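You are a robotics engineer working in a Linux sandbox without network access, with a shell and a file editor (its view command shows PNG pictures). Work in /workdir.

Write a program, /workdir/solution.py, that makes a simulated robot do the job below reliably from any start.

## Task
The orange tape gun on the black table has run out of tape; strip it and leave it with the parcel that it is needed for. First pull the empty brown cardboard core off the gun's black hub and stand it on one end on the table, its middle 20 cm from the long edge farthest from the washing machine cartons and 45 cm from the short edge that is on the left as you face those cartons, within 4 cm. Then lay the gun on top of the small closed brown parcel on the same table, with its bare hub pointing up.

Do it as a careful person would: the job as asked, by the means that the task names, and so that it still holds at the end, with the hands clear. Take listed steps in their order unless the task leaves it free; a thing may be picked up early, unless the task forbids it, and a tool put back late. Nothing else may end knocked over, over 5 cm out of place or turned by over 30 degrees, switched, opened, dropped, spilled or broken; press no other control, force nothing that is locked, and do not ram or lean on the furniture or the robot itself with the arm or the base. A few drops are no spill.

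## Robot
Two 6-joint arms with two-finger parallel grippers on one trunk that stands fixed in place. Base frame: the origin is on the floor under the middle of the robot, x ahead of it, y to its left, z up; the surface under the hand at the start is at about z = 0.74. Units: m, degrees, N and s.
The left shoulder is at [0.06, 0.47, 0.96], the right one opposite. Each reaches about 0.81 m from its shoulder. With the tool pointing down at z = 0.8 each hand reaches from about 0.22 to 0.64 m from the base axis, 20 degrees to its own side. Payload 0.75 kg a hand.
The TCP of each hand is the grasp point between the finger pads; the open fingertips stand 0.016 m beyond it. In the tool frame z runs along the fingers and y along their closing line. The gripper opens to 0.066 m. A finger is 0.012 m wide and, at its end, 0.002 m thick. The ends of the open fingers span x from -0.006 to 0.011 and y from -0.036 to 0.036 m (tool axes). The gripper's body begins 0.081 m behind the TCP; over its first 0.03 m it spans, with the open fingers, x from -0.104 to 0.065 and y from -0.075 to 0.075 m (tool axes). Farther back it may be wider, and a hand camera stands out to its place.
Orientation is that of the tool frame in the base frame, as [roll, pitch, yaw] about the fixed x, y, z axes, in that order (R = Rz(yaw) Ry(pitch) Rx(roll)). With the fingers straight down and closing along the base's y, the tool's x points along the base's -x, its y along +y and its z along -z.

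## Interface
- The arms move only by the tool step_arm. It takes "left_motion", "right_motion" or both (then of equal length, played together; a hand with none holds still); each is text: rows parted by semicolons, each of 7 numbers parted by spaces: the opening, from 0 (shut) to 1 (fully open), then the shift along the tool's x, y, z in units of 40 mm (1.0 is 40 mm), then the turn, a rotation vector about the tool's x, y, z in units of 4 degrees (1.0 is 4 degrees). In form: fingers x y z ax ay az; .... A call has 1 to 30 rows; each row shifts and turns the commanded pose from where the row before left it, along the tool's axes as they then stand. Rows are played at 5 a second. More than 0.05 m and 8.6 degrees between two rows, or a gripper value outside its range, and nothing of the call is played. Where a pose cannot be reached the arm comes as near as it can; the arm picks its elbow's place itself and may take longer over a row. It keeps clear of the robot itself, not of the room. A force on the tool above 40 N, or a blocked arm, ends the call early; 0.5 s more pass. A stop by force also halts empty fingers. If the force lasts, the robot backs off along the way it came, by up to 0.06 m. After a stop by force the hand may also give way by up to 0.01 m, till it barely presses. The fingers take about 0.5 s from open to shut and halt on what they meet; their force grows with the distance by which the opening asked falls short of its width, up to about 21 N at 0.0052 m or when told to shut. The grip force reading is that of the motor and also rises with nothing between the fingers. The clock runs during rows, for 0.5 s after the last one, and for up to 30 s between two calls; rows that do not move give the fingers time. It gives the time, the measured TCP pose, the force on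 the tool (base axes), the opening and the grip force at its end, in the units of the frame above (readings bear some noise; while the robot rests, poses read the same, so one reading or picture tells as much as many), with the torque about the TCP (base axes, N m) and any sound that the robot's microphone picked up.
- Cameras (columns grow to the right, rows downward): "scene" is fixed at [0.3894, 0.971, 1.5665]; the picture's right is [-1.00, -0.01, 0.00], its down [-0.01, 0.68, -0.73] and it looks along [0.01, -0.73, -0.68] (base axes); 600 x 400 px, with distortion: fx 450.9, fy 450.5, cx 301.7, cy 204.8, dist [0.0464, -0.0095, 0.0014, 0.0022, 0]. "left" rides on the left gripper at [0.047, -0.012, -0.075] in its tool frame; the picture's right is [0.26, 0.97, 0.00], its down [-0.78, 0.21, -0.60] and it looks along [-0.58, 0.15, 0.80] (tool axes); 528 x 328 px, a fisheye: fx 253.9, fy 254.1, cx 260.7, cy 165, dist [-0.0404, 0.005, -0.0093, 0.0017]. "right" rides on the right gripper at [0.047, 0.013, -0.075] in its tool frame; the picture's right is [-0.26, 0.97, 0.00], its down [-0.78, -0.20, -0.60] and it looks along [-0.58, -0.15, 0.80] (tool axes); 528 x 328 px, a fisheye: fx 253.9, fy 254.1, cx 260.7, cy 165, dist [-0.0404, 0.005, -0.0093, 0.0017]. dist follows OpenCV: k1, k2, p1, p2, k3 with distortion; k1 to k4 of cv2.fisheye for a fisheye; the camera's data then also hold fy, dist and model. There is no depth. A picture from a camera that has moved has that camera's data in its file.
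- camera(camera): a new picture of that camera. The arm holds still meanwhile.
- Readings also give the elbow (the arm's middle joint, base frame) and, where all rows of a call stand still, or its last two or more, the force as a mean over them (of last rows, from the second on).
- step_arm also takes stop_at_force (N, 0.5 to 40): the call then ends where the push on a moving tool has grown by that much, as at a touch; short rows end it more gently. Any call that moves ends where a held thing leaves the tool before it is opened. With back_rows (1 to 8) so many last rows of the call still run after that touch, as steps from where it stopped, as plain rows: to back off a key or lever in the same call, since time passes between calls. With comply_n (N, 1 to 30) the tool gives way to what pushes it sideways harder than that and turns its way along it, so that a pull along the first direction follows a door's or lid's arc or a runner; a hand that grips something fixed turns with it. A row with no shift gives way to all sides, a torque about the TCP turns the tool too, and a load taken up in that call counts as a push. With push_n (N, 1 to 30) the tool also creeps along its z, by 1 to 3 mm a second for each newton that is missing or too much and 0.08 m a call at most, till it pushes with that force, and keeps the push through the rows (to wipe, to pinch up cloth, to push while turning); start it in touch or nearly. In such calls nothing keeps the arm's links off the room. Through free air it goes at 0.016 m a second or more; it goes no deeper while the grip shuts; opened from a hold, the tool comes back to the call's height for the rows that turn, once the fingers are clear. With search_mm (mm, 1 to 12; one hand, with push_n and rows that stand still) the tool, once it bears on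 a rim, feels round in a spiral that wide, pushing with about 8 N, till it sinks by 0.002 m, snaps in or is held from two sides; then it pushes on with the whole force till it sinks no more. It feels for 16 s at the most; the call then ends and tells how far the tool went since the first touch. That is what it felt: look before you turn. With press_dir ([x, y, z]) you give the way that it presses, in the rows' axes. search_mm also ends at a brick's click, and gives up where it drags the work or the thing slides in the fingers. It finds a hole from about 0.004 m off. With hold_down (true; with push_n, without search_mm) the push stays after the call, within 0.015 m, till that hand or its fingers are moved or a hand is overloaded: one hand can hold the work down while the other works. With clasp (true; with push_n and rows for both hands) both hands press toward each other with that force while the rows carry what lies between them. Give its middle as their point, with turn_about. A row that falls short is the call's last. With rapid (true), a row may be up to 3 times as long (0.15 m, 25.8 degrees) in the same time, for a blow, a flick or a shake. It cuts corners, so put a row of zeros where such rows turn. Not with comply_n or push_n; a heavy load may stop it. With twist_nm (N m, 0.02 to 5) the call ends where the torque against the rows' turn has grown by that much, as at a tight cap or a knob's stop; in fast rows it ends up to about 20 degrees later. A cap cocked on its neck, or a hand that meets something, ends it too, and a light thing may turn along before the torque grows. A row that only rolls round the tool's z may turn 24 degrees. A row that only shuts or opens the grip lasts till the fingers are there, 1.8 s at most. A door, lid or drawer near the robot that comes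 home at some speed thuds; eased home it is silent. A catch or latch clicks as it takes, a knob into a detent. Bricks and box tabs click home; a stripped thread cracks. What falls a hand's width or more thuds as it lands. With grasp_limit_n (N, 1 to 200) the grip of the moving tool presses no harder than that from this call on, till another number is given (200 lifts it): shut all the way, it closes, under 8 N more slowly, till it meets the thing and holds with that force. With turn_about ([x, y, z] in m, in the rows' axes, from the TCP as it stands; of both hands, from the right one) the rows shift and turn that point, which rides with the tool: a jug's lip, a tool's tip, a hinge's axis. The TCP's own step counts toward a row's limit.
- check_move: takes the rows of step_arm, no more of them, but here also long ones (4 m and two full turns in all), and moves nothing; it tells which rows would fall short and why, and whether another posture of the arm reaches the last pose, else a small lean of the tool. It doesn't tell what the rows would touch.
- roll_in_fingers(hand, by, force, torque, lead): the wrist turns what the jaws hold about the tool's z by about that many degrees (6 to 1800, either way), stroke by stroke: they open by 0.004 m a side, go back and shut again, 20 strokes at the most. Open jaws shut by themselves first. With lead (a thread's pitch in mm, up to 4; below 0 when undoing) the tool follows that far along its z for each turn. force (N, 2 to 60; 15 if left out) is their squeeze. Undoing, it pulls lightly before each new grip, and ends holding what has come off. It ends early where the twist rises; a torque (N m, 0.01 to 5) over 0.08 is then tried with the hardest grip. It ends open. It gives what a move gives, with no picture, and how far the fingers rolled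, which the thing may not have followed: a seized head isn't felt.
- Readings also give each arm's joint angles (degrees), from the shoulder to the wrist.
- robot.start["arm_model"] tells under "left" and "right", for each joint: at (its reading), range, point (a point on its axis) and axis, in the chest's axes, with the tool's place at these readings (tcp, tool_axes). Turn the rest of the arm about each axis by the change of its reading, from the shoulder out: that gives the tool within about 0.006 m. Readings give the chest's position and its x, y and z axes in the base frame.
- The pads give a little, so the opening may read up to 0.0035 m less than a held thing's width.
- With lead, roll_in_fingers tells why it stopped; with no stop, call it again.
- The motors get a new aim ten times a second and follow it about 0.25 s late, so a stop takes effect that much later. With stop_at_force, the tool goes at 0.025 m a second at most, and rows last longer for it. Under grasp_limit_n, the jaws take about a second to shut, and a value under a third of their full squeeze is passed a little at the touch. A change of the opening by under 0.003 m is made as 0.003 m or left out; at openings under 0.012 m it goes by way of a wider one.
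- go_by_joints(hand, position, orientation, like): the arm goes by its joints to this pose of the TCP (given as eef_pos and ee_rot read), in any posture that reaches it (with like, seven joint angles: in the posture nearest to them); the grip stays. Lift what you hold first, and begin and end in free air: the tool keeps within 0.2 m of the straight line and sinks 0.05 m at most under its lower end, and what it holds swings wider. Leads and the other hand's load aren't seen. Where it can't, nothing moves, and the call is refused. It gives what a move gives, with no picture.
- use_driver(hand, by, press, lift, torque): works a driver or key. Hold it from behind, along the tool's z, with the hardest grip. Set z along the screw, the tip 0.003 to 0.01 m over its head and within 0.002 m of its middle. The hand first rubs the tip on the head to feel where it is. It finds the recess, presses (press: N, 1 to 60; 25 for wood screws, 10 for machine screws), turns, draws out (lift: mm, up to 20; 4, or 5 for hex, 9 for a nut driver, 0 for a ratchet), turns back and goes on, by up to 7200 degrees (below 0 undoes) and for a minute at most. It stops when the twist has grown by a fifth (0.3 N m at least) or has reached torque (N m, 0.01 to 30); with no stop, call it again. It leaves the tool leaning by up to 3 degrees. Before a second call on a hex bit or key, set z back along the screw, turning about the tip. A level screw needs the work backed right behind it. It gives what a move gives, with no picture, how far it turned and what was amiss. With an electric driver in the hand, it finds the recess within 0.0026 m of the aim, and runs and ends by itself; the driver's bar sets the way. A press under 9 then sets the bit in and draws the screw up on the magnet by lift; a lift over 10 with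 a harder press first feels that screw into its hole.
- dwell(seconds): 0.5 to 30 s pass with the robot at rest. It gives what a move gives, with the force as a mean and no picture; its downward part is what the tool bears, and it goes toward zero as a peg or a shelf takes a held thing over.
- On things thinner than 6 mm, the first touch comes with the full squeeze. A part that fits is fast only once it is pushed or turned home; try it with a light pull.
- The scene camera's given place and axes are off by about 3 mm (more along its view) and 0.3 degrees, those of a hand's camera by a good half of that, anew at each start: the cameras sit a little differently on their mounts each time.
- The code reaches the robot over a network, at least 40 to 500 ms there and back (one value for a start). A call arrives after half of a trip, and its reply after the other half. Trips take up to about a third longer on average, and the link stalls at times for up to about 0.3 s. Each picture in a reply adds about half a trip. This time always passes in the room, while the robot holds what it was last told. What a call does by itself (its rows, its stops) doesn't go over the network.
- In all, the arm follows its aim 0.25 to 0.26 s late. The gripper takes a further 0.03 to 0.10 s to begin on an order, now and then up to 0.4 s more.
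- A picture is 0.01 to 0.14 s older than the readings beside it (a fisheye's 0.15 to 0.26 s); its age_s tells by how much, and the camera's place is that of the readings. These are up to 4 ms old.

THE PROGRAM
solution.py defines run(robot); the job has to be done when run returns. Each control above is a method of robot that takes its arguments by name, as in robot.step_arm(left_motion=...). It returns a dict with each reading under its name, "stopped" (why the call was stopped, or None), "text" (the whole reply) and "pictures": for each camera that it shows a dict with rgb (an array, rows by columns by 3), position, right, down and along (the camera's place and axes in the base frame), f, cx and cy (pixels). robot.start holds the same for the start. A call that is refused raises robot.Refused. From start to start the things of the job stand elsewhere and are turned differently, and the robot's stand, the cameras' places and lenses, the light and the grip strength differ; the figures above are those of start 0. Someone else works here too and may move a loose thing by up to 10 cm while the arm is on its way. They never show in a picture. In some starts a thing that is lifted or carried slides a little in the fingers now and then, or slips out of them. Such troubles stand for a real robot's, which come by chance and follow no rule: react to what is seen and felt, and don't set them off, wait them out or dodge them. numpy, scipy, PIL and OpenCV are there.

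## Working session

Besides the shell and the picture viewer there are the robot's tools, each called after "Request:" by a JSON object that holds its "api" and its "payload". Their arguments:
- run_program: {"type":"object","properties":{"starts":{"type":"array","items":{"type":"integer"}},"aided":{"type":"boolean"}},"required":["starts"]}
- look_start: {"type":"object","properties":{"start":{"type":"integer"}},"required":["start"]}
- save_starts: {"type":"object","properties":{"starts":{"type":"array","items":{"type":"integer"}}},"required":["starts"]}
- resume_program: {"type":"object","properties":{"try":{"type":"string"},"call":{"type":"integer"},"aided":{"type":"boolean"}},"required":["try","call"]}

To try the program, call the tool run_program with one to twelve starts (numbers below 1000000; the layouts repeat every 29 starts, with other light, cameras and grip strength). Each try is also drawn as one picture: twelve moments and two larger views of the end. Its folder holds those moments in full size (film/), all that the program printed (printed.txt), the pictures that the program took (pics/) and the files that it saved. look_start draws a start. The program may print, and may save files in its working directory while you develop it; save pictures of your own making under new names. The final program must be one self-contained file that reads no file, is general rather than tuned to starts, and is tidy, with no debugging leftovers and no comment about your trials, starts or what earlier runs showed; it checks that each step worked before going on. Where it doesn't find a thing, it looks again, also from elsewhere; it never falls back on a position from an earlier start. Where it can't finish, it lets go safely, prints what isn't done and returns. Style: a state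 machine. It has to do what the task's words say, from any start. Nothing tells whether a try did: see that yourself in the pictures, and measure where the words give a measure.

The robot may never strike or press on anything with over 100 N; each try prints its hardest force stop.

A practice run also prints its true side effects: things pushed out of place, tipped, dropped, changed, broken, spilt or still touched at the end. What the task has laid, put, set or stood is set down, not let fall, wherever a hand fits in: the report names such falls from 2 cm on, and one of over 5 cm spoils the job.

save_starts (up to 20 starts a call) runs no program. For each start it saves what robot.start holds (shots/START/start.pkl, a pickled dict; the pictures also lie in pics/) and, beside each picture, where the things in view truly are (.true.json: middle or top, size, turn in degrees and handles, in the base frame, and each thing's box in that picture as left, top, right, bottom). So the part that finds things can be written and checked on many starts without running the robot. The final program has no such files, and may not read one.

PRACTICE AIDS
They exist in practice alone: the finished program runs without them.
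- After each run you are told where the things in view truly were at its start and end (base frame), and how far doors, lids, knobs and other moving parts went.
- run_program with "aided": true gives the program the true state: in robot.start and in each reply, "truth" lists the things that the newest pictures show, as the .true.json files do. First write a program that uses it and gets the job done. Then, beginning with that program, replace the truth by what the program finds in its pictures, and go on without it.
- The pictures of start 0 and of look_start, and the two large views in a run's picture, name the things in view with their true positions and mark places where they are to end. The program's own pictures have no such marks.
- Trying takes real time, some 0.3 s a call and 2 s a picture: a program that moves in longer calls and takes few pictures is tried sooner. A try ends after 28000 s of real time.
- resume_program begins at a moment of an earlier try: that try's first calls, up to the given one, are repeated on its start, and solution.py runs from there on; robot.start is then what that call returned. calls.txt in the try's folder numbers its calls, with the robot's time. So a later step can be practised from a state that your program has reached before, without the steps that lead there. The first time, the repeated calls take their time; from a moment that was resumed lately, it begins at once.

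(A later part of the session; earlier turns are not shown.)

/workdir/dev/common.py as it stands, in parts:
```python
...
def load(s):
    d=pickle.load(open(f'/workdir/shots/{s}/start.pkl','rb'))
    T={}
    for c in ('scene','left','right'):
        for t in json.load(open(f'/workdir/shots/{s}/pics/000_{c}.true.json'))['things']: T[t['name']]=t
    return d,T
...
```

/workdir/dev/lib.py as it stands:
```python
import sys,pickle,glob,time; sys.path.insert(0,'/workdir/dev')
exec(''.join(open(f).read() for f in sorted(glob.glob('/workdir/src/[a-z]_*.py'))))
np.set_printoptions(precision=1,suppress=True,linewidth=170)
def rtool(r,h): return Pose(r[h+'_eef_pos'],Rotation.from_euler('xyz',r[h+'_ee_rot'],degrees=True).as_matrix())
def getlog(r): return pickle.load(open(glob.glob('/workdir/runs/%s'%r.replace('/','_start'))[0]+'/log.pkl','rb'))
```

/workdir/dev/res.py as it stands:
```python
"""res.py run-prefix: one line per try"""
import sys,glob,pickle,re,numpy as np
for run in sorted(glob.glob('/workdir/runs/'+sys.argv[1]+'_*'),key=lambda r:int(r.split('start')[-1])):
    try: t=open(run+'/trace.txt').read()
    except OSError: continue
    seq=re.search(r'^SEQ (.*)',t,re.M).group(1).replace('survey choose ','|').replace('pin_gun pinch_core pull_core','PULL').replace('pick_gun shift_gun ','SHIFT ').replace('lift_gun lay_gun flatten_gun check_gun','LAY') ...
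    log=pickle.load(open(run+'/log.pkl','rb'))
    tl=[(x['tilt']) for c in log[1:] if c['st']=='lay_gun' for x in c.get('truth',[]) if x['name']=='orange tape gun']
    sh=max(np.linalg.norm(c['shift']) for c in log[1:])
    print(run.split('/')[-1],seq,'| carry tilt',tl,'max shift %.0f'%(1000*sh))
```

Request:
{"api": "run_program", "payload": {"starts": [59,61,62,65,66,67,70,73,74,75,63,68], "aided": true}}

```text
start 59: the program ran to its end; ended at 206 s after 102 calls; force stops 0; side effects: none; picture: runs/034_start59/film.png
truly, at the start (base frame, m): empty tape core middle [0.397, -0.127, 0.783], turned 60.0 degrees; packing table top [0.505, 0.0, 0.74], turned -90.0 degrees; orange tape gun middle [0.487, -0.166, 0.782], turned -90.0 degrees; parcel middle [0.647, 0.106, 0.8], turned -58.0 degrees; orange gun brake knob middle [0.397, -0.128, 0.823], turned to 0.0 degrees (shut 0.0, open 180.0); orange gun hub middle [0.397, -0.129, 0.777], turned to -0.0 degrees (shut 0.0, open 360.0); orange gun wiper middle [0.396, -0.246, 0.782], turned to 0.0 degrees (shut -20.0, open 50.0); orange gun roller middle [0.461, -0.226, 0.782], turned to -0.0 degrees (shut 0.0, open 360.0); orange gun tape guide middle [0.488, -0.208, 0.786], turned to -0.2 degrees (shut 0.0, open 38.0); clear tape roll middle [0.418, -0.362, 0.776], turned -165.0 degrees; fifth clear tape length middle [0.439, -0.415, 0.776], turned to -0.0 degrees (shut 0.0, open 140.0)
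truly, at the end (base frame, m): empty tape core middle [0.304, 0.149, 0.776], turned 41.0 degrees; packing table top [0.505, 0.0, 0.74], turned -90.0 degrees; orange tape gun middle [0.653, 0.136, 0.902], turned -23.0 degrees; parcel middle [0.647, 0.106, 0.8], turned -58.0 degrees; clear tape roll middle [0.418, -0.362, 0.776], turned -165.0 degrees; orange gun hub spring middle [0.558, 0.095, 0.898], slid to -0.0 (shut 0.0, open 0.004); fifth clear tape length middle [0.439, -0.415, 0.776], turned to -0.0 degrees (shut 0.0, open 140.0); orange gun brake knob middle [0.582, 0.068, 0.942], turned to 0.0 degrees (shut 0.0, open 180.0); orange gun hub middle [0.583, 0.068, 0.897], turned to 5.2 degrees (shut 0.0, open 360.0)
truly, parts that move: orange gun brake knob turns from 0 (shut) to 180 (open) degrees: 0 at the start, 0 to 0 on the way, 0 at the end; orange gun hub turns from 0 (shut) to 360 (open) degrees: -0 at the start, -3.5 to 5.2 on the way, 5.2 at the end; orange gun wiper turns from -20 (shut) to 50 (open) degrees: 0 at the start, 0 to 0 on the way, -0 at the end; orange gun roller turns from 0 (shut) to 360 (open) degrees: -0 at the start, -0.1 to -0 on the way, -0.1 at the end; orange gun tape guide turns from 0 (shut) to 38 (open) degrees: -0.2 at the start, -0.2 to -0.2 on the way, -0.2 at the end; fifth clear tape length turns from 0 (shut) to 140 (open) degrees: -0 at the start, -0 to -0 on the way, -0 at the end; orange gun hub spring slides from 0 (shut) to 4 (open) mm: 1.6 at the start, 0 to 3.2 on the way, -0 at the end
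Done: the core stands on its place and the gun lies on the parcel.

start 61: the program ran to its end; ended at 193 s after 99 calls; force stops 0; side effects: none; picture: runs/034_start61/film.png
truly, at the start (base frame, m): empty tape core middle [0.397, -0.077, 0.783], turned 60.0 degrees; orange tape gun middle [0.487, -0.116, 0.782], turned -90.0 degrees; parcel middle [0.544, 0.205, 0.8], turned 50.0 degrees; orange gun brake knob middle [0.397, -0.078, 0.823], turned to 0.0 degrees (shut 0.0, open 180.0); orange gun hub middle [0.397, -0.079, 0.777], turned to -0.0 degrees (shut 0.0, open 360.0); orange gun wiper middle [0.396, -0.196, 0.782], turned to 0.0 degrees (shut -20.0, open 50.0); orange gun roller middle [0.461, -0.176, 0.782], turned to -0.0 degrees (shut 0.0, open 360.0); orange gun tape guide middle [0.488, -0.158, 0.786], turned to -0.2 degrees (shut 0.0, open 38.0); clear tape roll middle [0.418, -0.312, 0.776], turned -165.0 degrees
truly, at the end (base frame, m): empty tape core middle [0.296, 0.196, 0.776], turned 81.0 degrees; orange tape gun middle [0.575, 0.204, 0.902], turned -65.0 degrees; parcel middle [0.544, 0.205, 0.8], turned 50.0 degrees; orange gun brake knob middle [0.478, 0.2, 0.942], turned to 0.0 degrees (shut 0.0, open 180.0); orange gun hub middle [0.478, 0.2, 0.897], turned to 1.8 degrees (shut 0.0, open 360.0); orange gun hub spring middle [0.48, 0.236, 0.898], slid to -0.0 (shut 0.0, open 0.004); clear tape roll middle [0.418, -0.312, 0.776], turned -165.0 degrees; orange gun wiper middle [0.526, 0.092, 0.902], turned to -0.0 degrees (shut -20.0, open 50.0); orange gun roller middle [0.577, 0.138, 0.902], turned to -0.1 degrees (shut 0.0, open 360.0); orange gun tape guide middle [0.594, 0.166, 0.905], turned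 to -0.2 degrees (shut 0.0, open 38.0)
truly, parts that move: orange gun brake knob turns from 0 (shut) to 180 (open) degrees: 0 at the start, 0 to 0 on the way, 0 at the end; orange gun hub turns from 0 (shut) to 360 (open) degrees: -0 at the start, -1.2 to 1.9 on the way, 1.8 at the end; orange gun wiper turns from -20 (shut) to 50 (open) degrees: 0 at the start, 0 to 0 on the way, -0 at the end; orange gun roller turns from 0 (shut) to 360 (open) degrees: -0 at the start, -0.1 to -0 on the way, -0.1 at the end; orange gun tape guide turns from 0 (shut) to 38 (open) degrees: -0.2 at the start, -0.2 to -0.2 on the way, -0.2 at the end; orange gun hub spring slides from 0 (shut) to 4 (open) mm: 1.6 at the start, -0 to 2.9 on the way, -0 at the end
Done: the core stands on its place and the gun lies on the parcel.

start 62: the program ran to its end; ended at 233 s after 109 calls; force stops 0; side effects: none; picture: runs/034_start62/film.png
truly, at the start (base frame, m): empty tape core middle [0.447, -0.077, 0.783], turned 60.0 degrees; packing table top [0.555, 0.05, 0.74], turned -90.0 degrees; orange tape gun middle [0.537, -0.116, 0.782], turned -90.0 degrees; parcel middle [0.636, 0.241, 0.8], turned 136.0 degrees; orange gun brake knob middle [0.447, -0.078, 0.823], turned to 0.0 degrees (shut 0.0, open 180.0); orange gun hub middle [0.447, -0.079, 0.777], turned to -0.0 degrees (shut 0.0, open 360.0); orange gun wiper middle [0.446, -0.196, 0.782], turned to 0.0 degrees (shut -20.0, open 50.0); orange gun roller middle [0.511, -0.176, 0.782], turned to -0.0 degrees (shut 0.0, open 360.0); orange gun tape guide middle [0.538, -0.158, 0.786], turned to -0.2 degrees (shut 0.0, open 38.0); clear tape roll middle [0.468, -0.312, 0.776], turned -165.0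 degrees
truly, at the end (base frame, m): empty tape core middle [0.349, 0.198, 0.776], turned 39.0 degrees; packing table top [0.555, 0.05, 0.74], turned -90.0 degrees; orange tape gun middle [0.66, 0.264, 0.902], turned -12.0 degrees; parcel middle [0.636, 0.241, 0.8], turned 136.0 degrees; clear tape roll middle [0.468, -0.312, 0.776], turned -165.0 degrees; orange gun hub spring middle [0.576, 0.207, 0.898], slid to -0.0 (shut 0.0, open 0.004); orange gun brake knob middle [0.604, 0.184, 0.943], turned to 0.0 degrees (shut 0.0, open 180.0); orange gun hub middle [0.604, 0.184, 0.897], turned to 2.3 degrees (shut 0.0, open 360.0)
truly, parts that move: orange gun brake knob turns from 0 (shut) to 180 (open) degrees: 0 at the start, 0 to 0 on the way, 0 at the end; orange gun hub turns from 0 (shut) to 360 (open) degrees: -0 at the start, -1.9 to 2.5 on the way, 2.3 at the end; orange gun wiper turns from -20 (shut) to 50 (open) degrees: 0 at the start, 0 to 0 on the way, -0 at the end; orange gun roller turns from 0 (shut) to 360 (open) degrees: -0 at the start, -0.1 to -0 on the way, -0.1 at the end; orange gun tape guide turns from 0 (shut) to 38 (open) degrees: -0.2 at the start, -0.2 to -0.2 on the way, -0.2 at the end; orange gun hub spring slides from 0 (shut) to 4 (open) mm: 1.6 at the start, -0 to 2.2 on the way, -0 at the end
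Done: the core stands on its place and the gun lies on the parcel.

start 65: the program ran to its end; ended at 218 s after 108 calls; force stops 0; side effects: none; picture: runs/034_start65/film.png
truly, at the start (base frame, m): empty tape core middle [0.447, -0.177, 0.783], turned 60.0 degrees; packing table top [0.555, -0.05, 0.74], turned -90.0 degrees; orange tape gun middle [0.537, -0.216, 0.782], turned -90.0 degrees; parcel middle [0.665, 0.056, 0.8], turned -48.0 degrees; orange gun brake knob middle [0.447, -0.178, 0.823], turned to 0.0 degrees (shut 0.0, open 180.0); orange gun hub middle [0.447, -0.179, 0.777], turned to -0.0 degrees (shut 0.0, open 360.0); orange gun wiper middle [0.446, -0.296, 0.782], turned to 0.0 degrees (shut -20.0, open 50.0); orange gun roller middle [0.511, -0.276, 0.782], turned to -0.0 degrees (shut 0.0, open 360.0); orange gun tape guide middle [0.538, -0.258, 0.786], turned to -0.2 degrees (shut 0.0, open 38.0); clear tape roll middle [0.468, -0.412, 0.776], turned -165.0 degrees
truly, at the end (base frame, m): empty tape core middle [0.338, 0.098, 0.776], turned 23.0 degrees; packing table top [0.555, -0.05, 0.74], turned -90.0 degrees; orange tape gun middle [0.653, 0.095, 0.902], turned -20.0 degrees; parcel middle [0.665, 0.056, 0.8], turned -48.0 degrees; clear tape roll middle [0.468, -0.412, 0.776], turned -165.0 degrees; orange gun hub spring middle [0.564, 0.052, 0.898], slid to -0.0 (shut 0.0, open 0.004); orange gun brake knob middle [0.586, 0.024, 0.942], turned to 0.0 degrees (shut 0.0, open 180.0); orange gun hub middle [0.587, 0.023, 0.897], turned to -1.6 degrees (shut 0.0, open 360.0)
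truly, parts that move: orange gun brake knob turns from 0 (shut) to 180 (open) degrees: 0 at the start, 0 to 0 on the way, 0 at the end; orange gun hub turns from 0 (shut) to 360 (open) degrees: -0 at the start, -3.9 to 0.1 on the way, -1.6 at the end; orange gun wiper turns from -20 (shut) to 50 (open) degrees: 0 at the start, 0 to 0 on the way, 0 at the end; orange gun roller turns from 0 (shut) to 360 (open) degrees: -0 at the start, -0.2 to -0 on the way, -0.2 at the end; orange gun tape guide turns from 0 (shut) to 38 (open) degrees: -0.2 at the start, -0.2 to -0.2 on the way, -0.2 at the end; orange gun hub spring slides from 0 (shut) to 4 (open) mm: 1.6 at the start, -0 to 1.6 on the way, -0 at the end; first clear tape length turns from 0 (shut) to 140 (open) degrees: -0 at the start, -0 to -0 on the way, -0 at the end
Done: the core stands on its place and the gun lies on the parcel.

start 66: the program ran to its end; ended at 189 s after 101 calls; force stops 0; side effects: none; picture: runs/034_start66/film.png
truly, at the start (base frame, m): empty tape core middle [0.447, -0.177, 0.783], turned 60.0 degrees; packing table top [0.555, -0.05, 0.74], turned -90.0 degrees; orange tape gun middle [0.537, -0.216, 0.782], turned -90.0 degrees; parcel middle [0.568, 0.226, 0.8], turned -179.0 degrees; orange gun brake knob middle [0.447, -0.178, 0.823], turned to 0.0 degrees (shut 0.0, open 180.0); orange gun hub middle [0.447, -0.179, 0.777], turned to -0.0 degrees (shut 0.0, open 360.0); orange gun hub spring middle [0.464, -0.148, 0.778], slid to 0.0015 (shut 0.0, open 0.004); orange gun wiper middle [0.446, -0.296, 0.782], turned to 0.0 degrees (shut -20.0, open 50.0); orange gun roller middle [0.511, -0.276, 0.782], turned to -0.0 degrees (shut 0.0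, open 360.0); orange gun tape guide middle [0.538, -0.258, 0.786], turned to -0.2 degrees (shut 0.0, open 38.0); clear tape roll middle [0.468, -0.412, 0.776], turned -165.0 degrees
truly, at the end (base frame, m): empty tape core middle [0.354, 0.085, 0.776], turned 105.0 degrees; packing table top [0.555, -0.05, 0.74], turned -90.0 degrees; orange tape gun middle [0.578, 0.25, 0.902], turned -11.0 degrees; parcel middle [0.568, 0.226, 0.8], turned -179.0 degrees; orange gun hub spring middle [0.497, 0.193, 0.898], slid to -0.0 (shut 0.0, open 0.004); orange gun brake knob middle [0.524, 0.169, 0.942], turned to 0.0 degrees (shut 0.0, open 180.0); orange gun hub middle [0.524, 0.169, 0.897], turned to -1.3 degrees (shut 0.0, open 360.0); clear tape roll middle [0.468, -0.412, 0.776], turned -165.0 degrees; orange gun tape guide middle [0.619, 0.244, 0.905], turned to -0.2 degrees (shut 0.0, open 38.0); orange gun roller middle [0.632, 0.214, 0.902], turned to -0.1 degrees (shut 0.0, open 360.0); orange gun wiper middle [0.64, 0.146, 0.902], turned to 0.0 degrees (shut -20.0, open 50.0)
truly, parts that move: orange gun brake knob turns from 0 (shut) to 180 (open) degrees: 0 at the start, 0 to 0 on the way, 0 at the end; orange gun hub turns from 0 (shut) to 360 (open) degrees: -0 at the start, -1.3 to 2.2 on the way, -1.3 at the end; orange gun hub spring slides from 0 (shut) to 4 (open) mm: 1.5 at the start, -0 to 3.5 on the way, -0 at the end; orange gun wiper turns from -20 (shut) to 50 (open) degrees: 0 at the start, 0 to 0.1 on the way, 0 at the end; orange gun roller turns from 0 (shut) to 360 (open) degrees: -0 at the start, -0.1 to -0 on the way, -0.1 at the end; orange gun tape guide turns from 0 (shut) to 38 (open) degrees: -0.2 at the start, -0.2 to -0.2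 on the way, -0.2 at the end
Done: the core stands on its place and the gun lies on the parcel.

start 67: the program ran to its end; ended at 200 s after 105 calls; force stops 0; side effects: none; picture: runs/034_start67/film.png
truly, at the start (base frame, m): empty tape core middle [0.447, -0.127, 0.783], turned 60.0 degrees; packing table top [0.555, 0.0, 0.74], turned -90.0 degrees; orange tape gun middle [0.537, -0.166, 0.782], turned -90.0 degrees; parcel middle [0.576, 0.221, 0.8], turned 110.0 degrees; orange gun brake knob middle [0.447, -0.128, 0.823], turned to 0.0 degrees (shut 0.0, open 180.0); orange gun hub middle [0.447, -0.129, 0.777], turned to -0.0 degrees (shut 0.0, open 360.0); orange gun wiper middle [0.446, -0.246, 0.782], turned to 0.0 degrees (shut -20.0, open 50.0); orange gun roller middle [0.511, -0.226, 0.782], turned to -0.0 degrees (shut 0.0, open 360.0); orange gun tape guide middle [0.538, -0.208, 0.786], turned to -0.2 degrees (shut 0.0, open 38.0); clear tape roll middle [0.468, -0.362, 0.776], turned -165.0 degrees
truly, at the end (base frame, m): empty tape core middle [0.352, 0.145, 0.776], turned 81.0 degrees; packing table top [0.555, 0.0, 0.74], turned -90.0 degrees; orange tape gun middle [0.593, 0.234, 0.902], turned -16.0 degrees; parcel middle [0.576, 0.221, 0.8], turned 110.0 degrees; orange gun hub spring middle [0.507, 0.183, 0.898], slid to -0.0 (shut 0.0, open 0.004); orange gun brake knob middle [0.532, 0.158, 0.942], turned to 0.0 degrees (shut 0.0, open 180.0); orange gun hub middle [0.533, 0.158, 0.897], turned to 1.0 degrees (shut 0.0, open 360.0); clear tape roll middle [0.468, -0.362, 0.776], turned -165.0 degrees; orange gun tape guide middle [0.633, 0.224, 0.905], turned to -0.2 degrees (shut 0.0, open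 38.0); orange gun roller middle [0.644, 0.193, 0.902], turned to -0.1 degrees (shut 0.0, open 360.0); orange gun wiper middle [0.646, 0.125, 0.902], turned to 0.0 degrees (shut -20.0, open 50.0)
truly, parts that move: orange gun brake knob turns from 0 (shut) to 180 (open) degrees: 0 at the start, 0 to 0 on the way, 0 at the end; orange gun hub turns from 0 (shut) to 360 (open) degrees: -0 at the start, -1.8 to 1.3 on the way, 1 at the end; orange gun wiper turns from -20 (shut) to 50 (open) degrees: 0 at the start, 0 to 0 on the way, 0 at the end; orange gun roller turns from 0 (shut) to 360 (open) degrees: -0 at the start, -0.1 to -0 on the way, -0.1 at the end; orange gun tape guide turns from 0 (shut) to 38 (open) degrees: -0.2 at the start, -0.2 to -0.2 on the way, -0.2 at the end; orange gun hub spring slides from 0 (shut) to 4 (open) mm: 1.6 at the start, -0 to 3.8 on the way, -0 at the end
Done: the core stands on its place and the gun lies on the parcel.

start 70: the program ran to its end; ended at 215 s after 104 calls; force stops 0; side effects: none; picture: runs/034_start70/film.png
truly, at the start (base frame, m): empty tape core middle [0.447, -0.177, 0.783], turned 60.0 degrees; packing table top [0.555, -0.05, 0.74], turned -90.0 degrees; orange tape gun middle [0.537, -0.216, 0.782], turned -90.0 degrees; parcel middle [0.673, 0.12, 0.8], turned -56.0 degrees; orange gun brake knob middle [0.447, -0.178, 0.823], turned to 0.0 degrees (shut 0.0, open 180.0); orange gun hub middle [0.447, -0.179, 0.777], turned to -0.0 degrees (shut 0.0, open 360.0); orange gun wiper middle [0.446, -0.296, 0.782], turned to 0.0 degrees (shut -20.0, open 50.0); orange gun roller middle [0.511, -0.276, 0.782], turned to -0.0 degrees (shut 0.0, open 360.0); orange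 gun tape guide middle [0.538, -0.258, 0.786], turned to -0.2 degrees (shut 0.0, open 38.0); clear tape roll middle [0.468, -0.412, 0.776], turned -165.0 degrees
truly, at the end (base frame, m): empty tape core middle [0.354, 0.092, 0.776], turned 105.0 degrees; packing table top [0.555, -0.05, 0.74], turned -90.0 degrees; orange tape gun middle [0.667, 0.146, 0.902], turned -16.0 degrees; parcel middle [0.673, 0.12, 0.8], turned -56.0 degrees; clear tape roll middle [0.468, -0.412, 0.776], turned -165.0 degrees; orange gun hub spring middle [0.58, 0.095, 0.898], slid to -0.0 (shut 0.0, open 0.004); orange gun brake knob middle [0.606, 0.07, 0.942], turned to 0.0 degrees (shut 0.0, open 180.0); orange gun hub middle [0.606, 0.07, 0.897], turned to 2.5 degrees (shut 0.0, open 360.0)
truly, parts that move: orange gun brake knob turns from 0 (shut) to 180 (open) degrees: 0 at the start, 0 to 0 on the way, 0 at the end; orange gun hub turns from 0 (shut) to 360 (open) degrees: -0 at the start, -0 to 4.9 on the way, 2.5 at the end; orange gun wiper turns from -20 (shut) to 50 (open) degrees: 0 at the start, 0 to 0 on the way, -0 at the end; orange gun roller turns from 0 (shut) to 360 (open) degrees: -0 at the start, -0.1 to -0 on the way, -0.1 at the end; orange gun tape guide turns from 0 (shut) to 38 (open) degrees: -0.2 at the start, -0.2 to -0.2 on the way, -0.2 at the end; orange gun hub spring slides from 0 (shut) to 4 (open) mm: 1.6 at the start, -0 to 2 on the way, -0 at the end
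Done: the core stands on its place and the gun lies on the parcel.

start 73: the program ran to its end; ended at 188 s after 98 calls; force stops 0; side effects: none; picture: runs/034_start73/film.png
truly, at the start (base frame, m): empty tape core middle [0.397, -0.127, 0.783], turned 60.0 degrees; packing table top [0.505, 0.0, 0.74], turned -90.0 degrees; orange tape gun middle [0.487, -0.166, 0.782], turned -90.0 degrees; parcel middle [0.611, 0.264, 0.8], turned 70.0 degrees; orange gun brake knob middle [0.397, -0.128, 0.823], turned to 0.0 degrees (shut 0.0, open 180.0); orange gun hub middle [0.397, -0.129, 0.777], turned to -0.0 degrees (shut 0.0, open 360.0); orange gun wiper middle [0.396, -0.246, 0.782], turned to 0.0 degrees (shut -20.0, open 50.0); orange gun roller middle [0.461, -0.226, 0.782], turned to -0.0 degrees (shut 0.0, open 360.0); orange gun tape guide middle [0.488, -0.208, 0.786], turned to -0.2 degrees (shut 0.0, open 38.0); clear tape roll middle [0.418, -0.362, 0.776], turned -165.0 degrees
truly, at the end (base frame, m): empty tape core middle [0.297, 0.149, 0.776], turned 41.0 degrees; packing table top [0.505, 0.0, 0.74], turned -90.0 degrees; orange tape gun middle [0.611, 0.287, 0.902], turned 5.0 degrees; parcel middle [0.611, 0.264, 0.8], turned 70.0 degrees; clear tape roll middle [0.418, -0.362, 0.776], turned -165.0 degrees; orange gun hub spring middle [0.549, 0.21, 0.898], slid to -0.0 (shut 0.0, open 0.004); orange gun brake knob middle [0.582, 0.194, 0.942], turned to 0.0 degrees (shut 0.0, open 180.0); orange gun hub middle [0.582, 0.194, 0.897], turned to -0.4 degrees (shut 0.0, open 360.0)
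truly, parts that move: orange gun brake knob turns from 0 (shut) to 180 (open) degrees: 0 at the start, 0 to 0 on the way, 0 at the end; orange gun hub turns from 0 (shut) to 360 (open) degrees: -0 at the start, -5 to -0 on the way, -0.4 at the end; orange gun wiper turns from -20 (shut) to 50 (open) degrees: 0 at the start, 0 to 0 on the way, 0 at the end; orange gun roller turns from 0 (shut) to 360 (open) degrees: -0 at the start, -0.1 to -0 on the way, -0.1 at the end; orange gun tape guide turns from 0 (shut) to 38 (open) degrees: -0.2 at the start, -0.2 to -0.2 on the way, -0.2 at the end; orange gun hub spring slides from 0 (shut) to 4 (open) mm: 1.6 at the start, -0 to 2.5 on the way, -0 at the end
Done: the core stands on its place and the gun lies on the parcel.

start 74: the program ran to its end; ended at 274 s after 128 calls; force stops 0; side effects: none; picture: runs/034_start74/film.png
truly, at the start (base frame, m): empty tape core middle [0.447, -0.177, 0.783], turned 60.0 degrees; packing table top [0.555, -0.05, 0.74], turned -90.0 degrees; orange tape gun middle [0.537, -0.216, 0.782], turned -90.0 degrees; parcel middle [0.693, 0.235, 0.8], turned 12.0 degrees; orange gun brake knob middle [0.447, -0.178, 0.823], turned to 0.0 degrees (shut 0.0, open 180.0); orange gun hub middle [0.447, -0.179, 0.777], turned to -0.0 degrees (shut 0.0, open 360.0); orange gun hub spring middle [0.464, -0.148, 0.778], slid to 0.0015 (shut 0.0, open 0.004); orange gun wiper middle [0.446, -0.296, 0.782], turned to 0.0 degrees (shut -20.0, open 50.0); orange gun roller middle [0.511, -0.276, 0.782], turned to -0.0 degrees (shut 0.0, open 360.0); orange gun tape guide middle [0.538, -0.258, 0.786], turned to -0.2 degrees (shut 0.0, open 38.0); clear tape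 roll middle [0.468, -0.412, 0.776], turned -165.0 degrees
truly, at the end (base frame, m): empty tape core middle [0.346, 0.113, 0.776], turned 96.0 degrees; packing table top [0.555, -0.05, 0.74], turned -90.0 degrees; orange tape gun middle [0.693, 0.248, 0.902], turned -11.0 degrees; parcel middle [0.693, 0.235, 0.8], turned 12.0 degrees; clear tape roll middle [0.468, -0.412, 0.776], turned -165.0 degrees; orange gun hub spring middle [0.613, 0.19, 0.898], slid to -0.0 (shut 0.0, open 0.004); orange gun brake knob middle [0.639, 0.166, 0.942], turned to 0.0 degrees (shut 0.0, open 180.0); orange gun hub middle [0.64, 0.166, 0.897], turned to -2.0 degrees (shut 0.0, open 360.0)
truly, parts that move: orange gun brake knob turns from 0 (shut) to 180 (open) degrees: 0 at the start, 0 to 0 on the way, 0 at the end; orange gun hub turns from 0 (shut) to 360 (open) degrees: -0 at the start, -2 to 0.4 on the way, -2 at the end; orange gun hub spring slides from 0 (shut) to 4 (open) mm: 1.5 at the start, -0 to 2.7 on the way, -0 at the end; orange gun wiper turns from -20 (shut) to 50 (open) degrees: 0 at the start, 0 to 0 on the way, -0 at the end; orange gun roller turns from 0 (shut) to 360 (open) degrees: -0 at the start, -0.1 to -0 on the way, -0.1 at the end; orange gun tape guide turns from 0 (shut) to 38 (open) degrees: -0.2 at the start, -0.2 to -0.2 on the way, -0.2 at the end
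Setback in ease_core: the core is not held
Done: the core stands on its place and the gun lies on the parcel.

start 75: the program ran to its end; ended at 204 s after 105 calls; force stops 0; side effects: none; picture: runs/034_start75/film.png
truly, at the start (base frame, m): empty tape core middle [0.447, -0.077, 0.783], turned 60.0 degrees; packing table top [0.555, 0.05, 0.74], turned -90.0 degrees; orange tape gun middle [0.537, -0.116, 0.782], turned -90.0 degrees; parcel middle [0.658, 0.204, 0.8], turned -180.0 degrees; orange gun brake knob middle [0.447, -0.078, 0.823], turned to 0.0 degrees (shut 0.0, open 180.0); orange gun hub middle [0.447, -0.079, 0.777], turned to -0.0 degrees (shut 0.0, open 360.0); orange gun wiper middle [0.446, -0.196, 0.782], turned to 0.0 degrees (shut -20.0, open 50.0); orange gun roller middle [0.511, -0.176, 0.782], turned to -0.0 degrees (shut 0.0, open 360.0); orange gun tape guide middle [0.538, -0.158, 0.786], turned to -0.2 degrees (shut 0.0, open 38.0); clear tape roll middle [0.468, -0.312, 0.776], turned -165.0 degrees
truly, at the end (base frame, m): empty tape core middle [0.348, 0.199, 0.776], turned 62.0 degrees; packing table top [0.555, 0.05, 0.74], turned -90.0 degrees; orange tape gun middle [0.671, 0.223, 0.902], turned -2.0 degrees; parcel middle [0.658, 0.204, 0.8], turned -180.0 degrees; clear tape roll middle [0.468, -0.312, 0.776], turned -165.0 degrees; orange gun hub spring middle [0.6, 0.153, 0.898], slid to -0.0 (shut 0.0, open 0.004); orange gun brake knob middle [0.63, 0.134, 0.942], turned to 0.0 degrees (shut 0.0, open 180.0); orange gun hub middle [0.631, 0.134, 0.897], turned to 0.4 degrees (shut 0.0, open 360.0)
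truly, parts that move: orange gun brake knob turns from 0 (shut) to 180 (open) degrees: 0 at the start, 0 to 0 on the way, 0 at the end; orange gun hub turns from 0 (shut) to 360 (open) degrees: -0 at the start, -0.4 to 3.6 on the way, 0.4 at the end; orange gun wiper turns from -20 (shut) to 50 (open) degrees: 0 at the start, 0 to 0 on the way, 0 at the end; orange gun roller turns from 0 (shut) to 360 (open) degrees: -0 at the start, -0.1 to -0 on the way, -0.1 at the end; orange gun tape guide turns from 0 (shut) to 38 (open) degrees: -0.2 at the start, -0.2 to -0.2 on the way, -0.2 at the end; orange gun hub spring slides from 0 (shut) to 4 (open) mm: 1.6 at the start, -0 to 3.1 on the way, -0 at the end
Done: the core stands on its place and the gun lies on the parcel.

start 63: the program ran to its end; ended at 204 s after 105 calls; force stops 0; side effects: none; picture: runs/034_start63/film.png
truly, at the start (base frame, m): empty tape core middle [0.447, -0.077, 0.783], turned 60.0 degrees; packing table top [0.555, 0.05, 0.74], turned -90.0 degrees; orange tape gun middle [0.537, -0.116, 0.782], turned -90.0 degrees; parcel middle [0.726, 0.201, 0.8], turned -16.0 degrees; orange gun brake knob middle [0.447, -0.078, 0.823], turned to 0.0 degrees (shut 0.0, open 180.0); orange gun hub middle [0.447, -0.079, 0.777], turned to -0.0 degrees (shut 0.0, open 360.0); orange gun wiper middle [0.446, -0.196, 0.782], turned to 0.0 degrees (shut -20.0, open 50.0); orange gun roller middle [0.511, -0.176, 0.782], turned to -0.0 degrees (shut 0.0, open 360.0); orange gun tape guide middle [0.538, -0.158, 0.786], turned to -0.2 degrees (shut 0.0, open 38.0); clear tape roll middle [0.468, -0.312, 0.776], turned -165.0 degrees
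truly, at the end (base frame, m): empty tape core middle [0.345, 0.198, 0.776], turned 64.0 degrees; packing table top [0.555, 0.05, 0.74], turned -90.0 degrees; orange tape gun middle [0.71, 0.239, 0.902], turned -9.0 degrees; parcel middle [0.726, 0.201, 0.8], turned -16.0 degrees; clear tape roll middle [0.468, -0.312, 0.776], turned -165.0 degrees; orange gun hub spring middle [0.629, 0.177, 0.898], slid to -0.0 (shut 0.0, open 0.004); orange gun brake knob middle [0.658, 0.156, 0.942], turned to 0.0 degrees (shut 0.0, open 180.0)
truly, parts that move: orange gun brake knob turns from 0 (shut) to 180 (open) degrees: 0 at the start, 0 to 0 on the way, 0 at the end; orange gun hub turns from 0 (shut) to 360 (open) degrees: -0 at the start, -0.1 to 2.8 on the way, 2.7 at the end; orange gun wiper turns from -20 (shut) to 50 (open) degrees: 0 at the start, 0 to 0 on the way, -0 at the end; orange gun roller turns from 0 (shut) to 360 (open) degrees: -0 at the start, -0.1 to -0 on the way, -0.1 at the end; orange gun tape guide turns from 0 (shut) to 38 (open) degrees: -0.2 at the start, -0.2 to -0.2 on the way, -0.2 at the end; orange gun hub spring slides from 0 (shut) to 4 (open) mm: 1.5 at the start, -0 to 2.3 on the way, -0 at the end
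Done: the core stands on its place and the gun lies on the parcel.

start 68: the program ran to its end; ended at 261 s after 105 calls; force stops 0; side effects: none; picture: runs/034_start68/film.png
truly, at the start (base frame, m): empty tape core middle [0.447, -0.077, 0.783], turned 60.0 degrees; packing table top [0.555, 0.05, 0.74], turned -90.0 degrees; orange tape gun middle [0.537, -0.116, 0.782], turned -90.0 degrees; parcel middle [0.713, 0.143, 0.8], turned 107.0 degrees; orange gun brake knob middle [0.447, -0.078, 0.823], turned to 0.0 degrees (shut 0.0, open 180.0); orange gun hub middle [0.447, -0.079, 0.777], turned to -0.0 degrees (shut 0.0, open 360.0); orange gun wiper middle [0.446, -0.196, 0.782], turned to 0.0 degrees (shut -20.0, open 50.0); orange gun roller middle [0.511, -0.176, 0.782], turned to -0.0 degrees (shut 0.0, open 360.0); orange gun tape guide middle [0.538, -0.158, 0.786], turned to -0.2 degrees (shut 0.0, open 38.0); clear tape roll middle [0.468, -0.312, 0.776], turned -165.0 degrees
truly, at the end (base frame, m): empty tape core middle [0.348, 0.196, 0.776], turned 44.0 degrees; packing table top [0.555, 0.05, 0.74], turned -90.0 degrees; orange tape gun middle [0.698, 0.18, 0.902], turned -17.0 degrees; parcel middle [0.713, 0.143, 0.8], turned 107.0 degrees; clear tape roll middle [0.468, -0.312, 0.776], turned -165.0 degrees; orange gun hub spring middle [0.609, 0.13, 0.898], slid to -0.0 (shut 0.0, open 0.004); orange gun brake knob middle [0.635, 0.106, 0.942], turned to 0.0 degrees (shut 0.0, open 180.0)
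truly, parts that move: orange gun brake knob turns from 0 (shut) to 180 (open) degrees: 0 at the start, 0 to 0 on the way, 0 at the end; orange gun hub turns from 0 (shut) to 360 (open) degrees: -0 at the start, -0.4 to 5.2 on the way, 4.7 at the end; orange gun wiper turns from -20 (shut) to 50 (open) degrees: 0 at the start, 0 to 0 on the way, -0 at the end; orange gun roller turns from 0 (shut) to 360 (open) degrees: -0 at the start, -0.2 to -0 on the way, -0.2 at the end; orange gun tape guide turns from 0 (shut) to 38 (open) degrees: -0.2 at the start, -0.2 to -0.2 on the way, -0.2 at the end; orange gun hub spring slides from 0 (shut) to 4 (open) mm: 1.6 at the start, -0 to 2.9 on the way, -0 at the end
Done: the core stands on its place and the gun lies on the parcel.
```

```bash
cd /workdir; python3 dev/res.py 034 | sed 's/pin_gun pinch_core ease_core pull_core stand_core/PULL/' | cut -c1-170; sed -n '/== pinch_core/,/== stand_core/p' runs/034_start74/trace.txt | cut -c1-150 | grep -v "  pic" | head -48; cat > dev/x6.py <<'E'
import sys,glob,pickle,numpy as np
# jumps of things between pictures, in states that do not touch them
for run in sorted(sum((glob.glob('runs/%s_*'%a) for a in sys.argv[1:]),[])):
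    try: log=pickle.load(open(run+'/log.pkl','rb'))
    except OSError: continue
    last={}
    for c in log:
        for t in c.get('truth',[]):
            n=t['name']
            if n in('parcel','clear tape roll','orange tape gun','empty tape core'):
                p=np.array(t['centre']);st=c.get('st','start')
                if n in last and np.linalg.norm(p-last[n][0])>.015 and (n in('parcel','clear tape roll') or (st in('pick_gun','draw_gun','pin_gun','lift_gun') )): print(run[5:],n,last[n][1],st,np.round((p-last[n][0])*1000))
                last[n]=(p,st)
E
python3 dev/x6.py 01? 02? 03? | head -30
```

```text
034_start59 |SHIFT |PULL |LAY |finish | carry tilt [2] max shift 9
034_start61 |SHIFT |PULL |LAY |finish | carry tilt [3] max shift 6
034_start62 |SHIFT |PULL |LAY |finish | carry tilt [2] max shift 16
034_start63 |SHIFT |PULL |LAY |finish | carry tilt [6] max shift 18
034_start65 |SHIFT |PULL |LAY |finish | carry tilt [8] max shift 20
034_start66 |SHIFT |PULL |LAY |finish | carry tilt [7] max shift 23
034_start67 |SHIFT |PULL |LAY |finish | carry tilt [28] max shift 9
034_start68 |SHIFT |PULL |LAY |finish | carry tilt [1] max shift 5
034_start70 |SHIFT |PULL |LAY |finish | carry tilt [4] max shift 16
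034_start73 |SHIFT |PULL |LAY |finish | carry tilt [6] max shift 6
034_start74 |SHIFT |pin_gun pinch_core ease_core! survey search choose PULL stand_core |LAY |finish | carry tilt [7] max shift 28
034_start75 |SHIFT |PULL |LAY |finish | carry tilt [1] max shift 27
== pinch_core t82 call 33 shift [ 4.  22.8  1.1]
      locate gun [341.6 -17.4 741. ] yaw -2 tilt 0.1 m0.84 s0.31 c0.44 ok
      locate gun* [341.5 -17.5 741. ] yaw -2 tilt 16.9 m0.84 s0.31 c0.29 BAD
      track core [344.2 -16.7 748.1] yaw -2 tilt 0.1 m0.97 s0.62 c0.00 ok
     lower left [ 1.6 -2.   3.3] F [  7.1 -13.1  14.5] q [-61.  45.  65.   0.  72.  75.]
     set_opening left (0,) w 0.0032 [315.2   7.7 830.3] F [ 1.6 -0.1 10.5]
     hold left 0.0032 [315.2   7.7 830.3] F [ 1.6 -0.1 10.5]
== ease_core t96 call 43 shift [ 4.  22.8  1.1]
     hold left 0.0032 [315.3   9.4 834.1] F [  3.3  -3.1 -11.4]
     hold left 0.0 [311.6   7.2 849.1] F [ 1.7 -2.1 -6.9]
   SETBACK the core is not held
== recover t98 call 45 shift [ 4.  22.8  1.1]
== clear_hands t98 call 45 shift [ 4.  22.8  1.1]
     set_opening left (0.022,) w 0.0219 [311.2   7.1 849.4] F [ 1.4 -2.3 -0.1]
     set_opening right (0.022,) w 0.02 [ 354.5 -119.3  838.5] F [-10.3  -4.3  22.1]
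== survey t106 call 49 shift [ 4.  22.8  1.1]
      locate roll [ 472.  -394.1  741.1] yaw -0 tilt 0.0 m0.99 s0.99 c1.08 ok
      relocate parcel [696.6 243.5 741.1] yaw 12 tilt 0.0 m0.88 s0.78 c0.00 ok
      locate gun [625.1  50.  861.1] yaw 87 tilt 0.0 m0.32 s0.28 c0.10 BAD
      locate gun* [641.2  23.4 887.7] yaw 96 tilt 0.0 m0.29 s0.24 c0.10 BAD
      locate gun [344.9 -24.6 741.1] yaw 0 tilt 0.0 m0.96 s0.74 c0.77 ok
      locate gun* [323.  -49.8 767.7] yaw 13 tilt 0.0 m0.82 s0.66 c0.68 ok
== search t118 call 53 shift [ 4.  22.8  1.1]
     plan_view 0.11
      locate_tube core [348.4 -26.  761.2] yaw 0 tilt 1.0 m0.97 s0.97 c0.00 ok
== choose t128 call 55 shift [ 4.  22.8  1.1]
     spot_risk 0.29
== pin_gun t139 call 57 shift [ 4.  22.8  1.1]
     plan_pull 0.16
      locate gun [345.7 -23.5 744.8] yaw 2 tilt 0.5 m0.89 s0.50 c0.50 ok
      locate gun* [340.6 -17.  755.6] yaw -7 tilt 7.6 m0.41 s0.23 c0.35 BAD
      relocate parcel [697.4 248.3 744.5] yaw 12 tilt 0.0 m0.88 s0.78 c0.00 ok
      relocate roll [ 472.6 -389.3  744.5] yaw -0 tilt 0.0 m0.99 s0.99 c0.00 ok
      locate gun [327.4 -40.1 730.9] yaw 4 tilt 0.3 m0.85 s0.69 c0.45 ok
      locate gun* [320.7 -73.5 769.6] yaw 16 tilt 2.2 m0.39 s0.31 c0.41 BAD
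      track gun [320.6 -38.2 730.6] yaw 5 tilt 0.3 m0.82 s0.22 c0.00 ok
     lower right [-0.1  0.   0.9] F [-10.3 -10.2   5.6] q [ 38.  22. 112.  46.  35. -48.]
     press_down right (15,) w 0.0 [ 367.1 -128.2  833.7] F [-11.  -10.6  19.7]
   cpu 5.3
== pinch_core t165 call 68 shift [ 4.9 27.7  4.5]
      locate gun [349.2 -17.3 744.4] yaw 3 tilt 0.2 m0.88 s0.48 c0.52 ok
      locate gun* [349.1 -17.3 744.4] yaw 3 tilt 17.1 m0.88 s0.48 c0.37 BAD
      track core [349.3 -14.8 764.6] yaw 3 tilt 0.7 m0.97 s0.91 c0.00 ok
      track core [348.8 -15.  764.5] yaw 3 tilt 0.8 m0.83 s0.69 c0.00 ok
      track core [350.  -15.2 763.5] yaw 4 tilt 0.9 m0.99 s0.68 c0.00 ok
     lower left [-1.   0.1 -0.3] F [ 1.6 -2.7  5.4] q [-61.  45.  64.   1.  73.  69.]
     set_opening left (0,) w 0.0032 [315.7   4.9 828.3] F [ 2.8 -5.   6.4]
     hold left 0.0032 [315.7   4.9 828.3] F [ 2.8 -5.   6.4]
010_start3 parcel start start [-58.  -2.   0.]
010_start3 parcel start start [-16.  -1.   0.]
011_start2 orange tape gun lift_gun lift_gun [-4. -3. 19.]
012_start3 orange tape gun lift_gun lift_gun [ 0.  0. 18.]
012_start53 orange tape gun lift_gun lift_gun [ 0. -2. 24.]
013_start10 orange tape gun lift_gun lift_gun [ 1.  0. 22.]
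013_start11 empty tape core survey lift_gun [15.  5.  0.]
013_start11 empty tape core lift_gun lift_gun [38. 13.  0.]
013_start11 orange tape gun lift_gun lift_gun [ 1. -6. 25.]
013_start13 orange tape gun lift_gun lift_gun [-1. -1. 19.]
013_start15 orange tape gun lift_gun lift_gun [ 2. -1. 20.]
013_start16 orange tape gun lift_gun lift_gun [ 2. -2. 23.]
013_start17 orange tape gun lift_gun lift_gun [ 2. -2. 21.]
013_start5 orange tape gun lift_gun lift_gun [ 0.  2. 17.]
013_start6 orange tape gun lift_gun lift_gun [ 1.  0. 20.]
013_start6 orange tape gun lift_gun lift_gun [ 3. -4. 22.]
013_start7 orange tape gun lift_gun lift_gun [ 1. -1. 22.]
013_start9 orange tape gun lift_gun lift_gun [ 1. -4. 20.]
```

```bash
cd /workdir; cat > dev/x7.py <<'E'
import sys,glob,pickle,numpy as np,re
A=[];B=[];seen=set()
for run in sorted(sum((glob.glob('runs/%s_*'%a) for a in sys.argv[1:]),[]))[::-1]:
    s=run.split('start')[1]
    try: log=pickle.load(open(run+'/log.pkl','rb'))
    except OSError: continue
    if s in seen or 'shift' not in log[-1]: continue
    pin=[c for c in log[1:] if c['st']=='pin_gun' and c['cam']=='right']
    if len(pin)<2: continue
    seen.add(s)
    A.append((round(1000*max(np.linalg.norm(c['shift']) for c in log[1:])),s))
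    B.append((round(1000*np.linalg.norm(pin[1]['layout']['gun'][0]-pin[0]['layout']['gun'][0])),s))
print(len(A),[a[0] for a in sorted(A)],sorted(A)[-4:]);print([a[0] for a in sorted(B)],sorted(B)[-4:])
E
python3 dev/x7.py 01? 02? 03?; sed -n '/== lift_gun/,/== check_gun/p' runs/034_start67/trace.txt | cut -c1-150 | grep -vE "relocate|BAD"; python3 - <<'E'
exec(open('dev/lib.py').read())
for c in getlog('034/67')[1:]:
    if c['st'] in('lay_gun',): print([(t['name'][11:],t['centre']) for t in c['truth'] if 'gun' in t['name']])
E
```

```text
40 [5, 6, 6, 6, 6, 8, 9, 9, 9, 9, 10, 10, 10, 10, 10, 11, 12, 12, 12, 14, 15, 15, 16, 16, 16, 16, 17, 18, 18, 19, 20, 21, 21, 23, 23, 25, 25, 27, 27, 28] [(25, '9'), (27, '13'), (27, '75'), (28, '74')]
[3, 5, 5, 5, 5, 5, 7, 7, 7, 7, 7, 7, 8, 8, 8, 8, 8, 8, 9, 10, 10, 11, 11, 12, 12, 12, 12, 12, 13, 14, 15, 16, 16, 17, 17, 17, 22, 22, 23, 23] [(22, '16'), (22, '5'), (23, '63'), (23, '74')]
== lift_gun t131 call 69 shift [ 0.6 -1.4 -2.2]
     plan_lift 0.07
  pic 16 left t139 ('core', [0.352, 0.145, 0.776], 81.0, 0) ('gun', [0.373, -0.049, 0.782], -85.0, 0) ('parcel', [0.576, 0.221, 0.8], 110.0, 0)
      locate gun [287.2 -20.8 737.9] yaw 5 tilt 1.1 m0.81 s0.67 c0.58 ok
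  pic 17 scene t139 ('core', [0.352, 0.145, 0.776], 81.0, 0) ('gun', [0.373, -0.049, 0.782], -85.0, 0) ('parcel', [0.576, 0.221, 0.8], 110.0, 0)
  pic 18 left t144 ('core', [0.352, 0.145, 0.776], 81.0, 0) ('gun', [0.373, -0.049, 0.782], -85.0, 0) ('parcel', [0.576, 0.221, 0.8], 110.0, 0)
      track gun [284.9 -19.3 739.4] yaw 6 tilt 0.1 m0.80 s0.58 c0.00 ok
     lower left [ 0.4 -2.3  1.4] F [-2.2  5.   6.7] q [-54.  43.  77. -19.  37.  37.]
     set_opening left (0,) w 0.012 [373.6 -33.8 816.8] F [-0.7  2.3  7.6]
     hold left 0.012 [373.6 -33.8 816.8] F [-0.7  2.3  7.6]
     hold left 0.012 [369.6 -28.7 822.5] F [ -1.4   2.7 -14.7]
== lay_gun t154 call 81 shift [ 6.3 -3.1 -1.2]
     plan_lay 0.03
  pic 19 scene t173 ('core', [0.352, 0.145, 0.776], 81.0, 0) ('gun', [0.596, 0.239, 0.937], -15.0, 28) ('parcel', [0.576, 0.221, 0.8], 110.0, 0)
     hold left 0.012 [580.9 256.  970. ] F [-22.4   9.5  -9.4]
     lower left [0.3 1.6 0.2] F [-3.1  0.3  1.6] q [-24.  27.  79.   5.  50. -16.]
     sink left () w 0.0128 [581.1 255.8 939.2] F [ 7.7 -3.5  9.6]
== flatten_gun t179 call 94 shift [ 6.3 -3.1 -1.2]
     set_opening left (0.022,) w 0.0216 [581.3 255.5 939.2] F [ 4.  -1.6  1.3]
     PEEK before [(' gun', [593, 236, 902], -16.0, 2), (' hub', [533, 159, 900], None, None)]
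     set_opening left (0.034,) w 0.0336 [572.6 237.5 934.8] F [ 5.  -2.3  2.8]
     PEEK after [(' gun', [593, 234, 902], -16.0, 0), (' hub', [533, 158, 897], None, None)]
== check_gun t186 call 100 shift [ 6.3 -3.1 -1.2]
[(' gun', [0.596, 0.239, 0.937]), ('tape guide', [0.636, 0.232, 0.949]), ('roller', [0.645, 0.202, 0.961]), ('brake knob', [0.528, 0.19, 1.0]), ('hub spring', [0.508, 0.192, 0.947]), ('hub', [0.532, 0.169, 0.96]), ('wiper', [0.642, 0.141, 0.992])]
```

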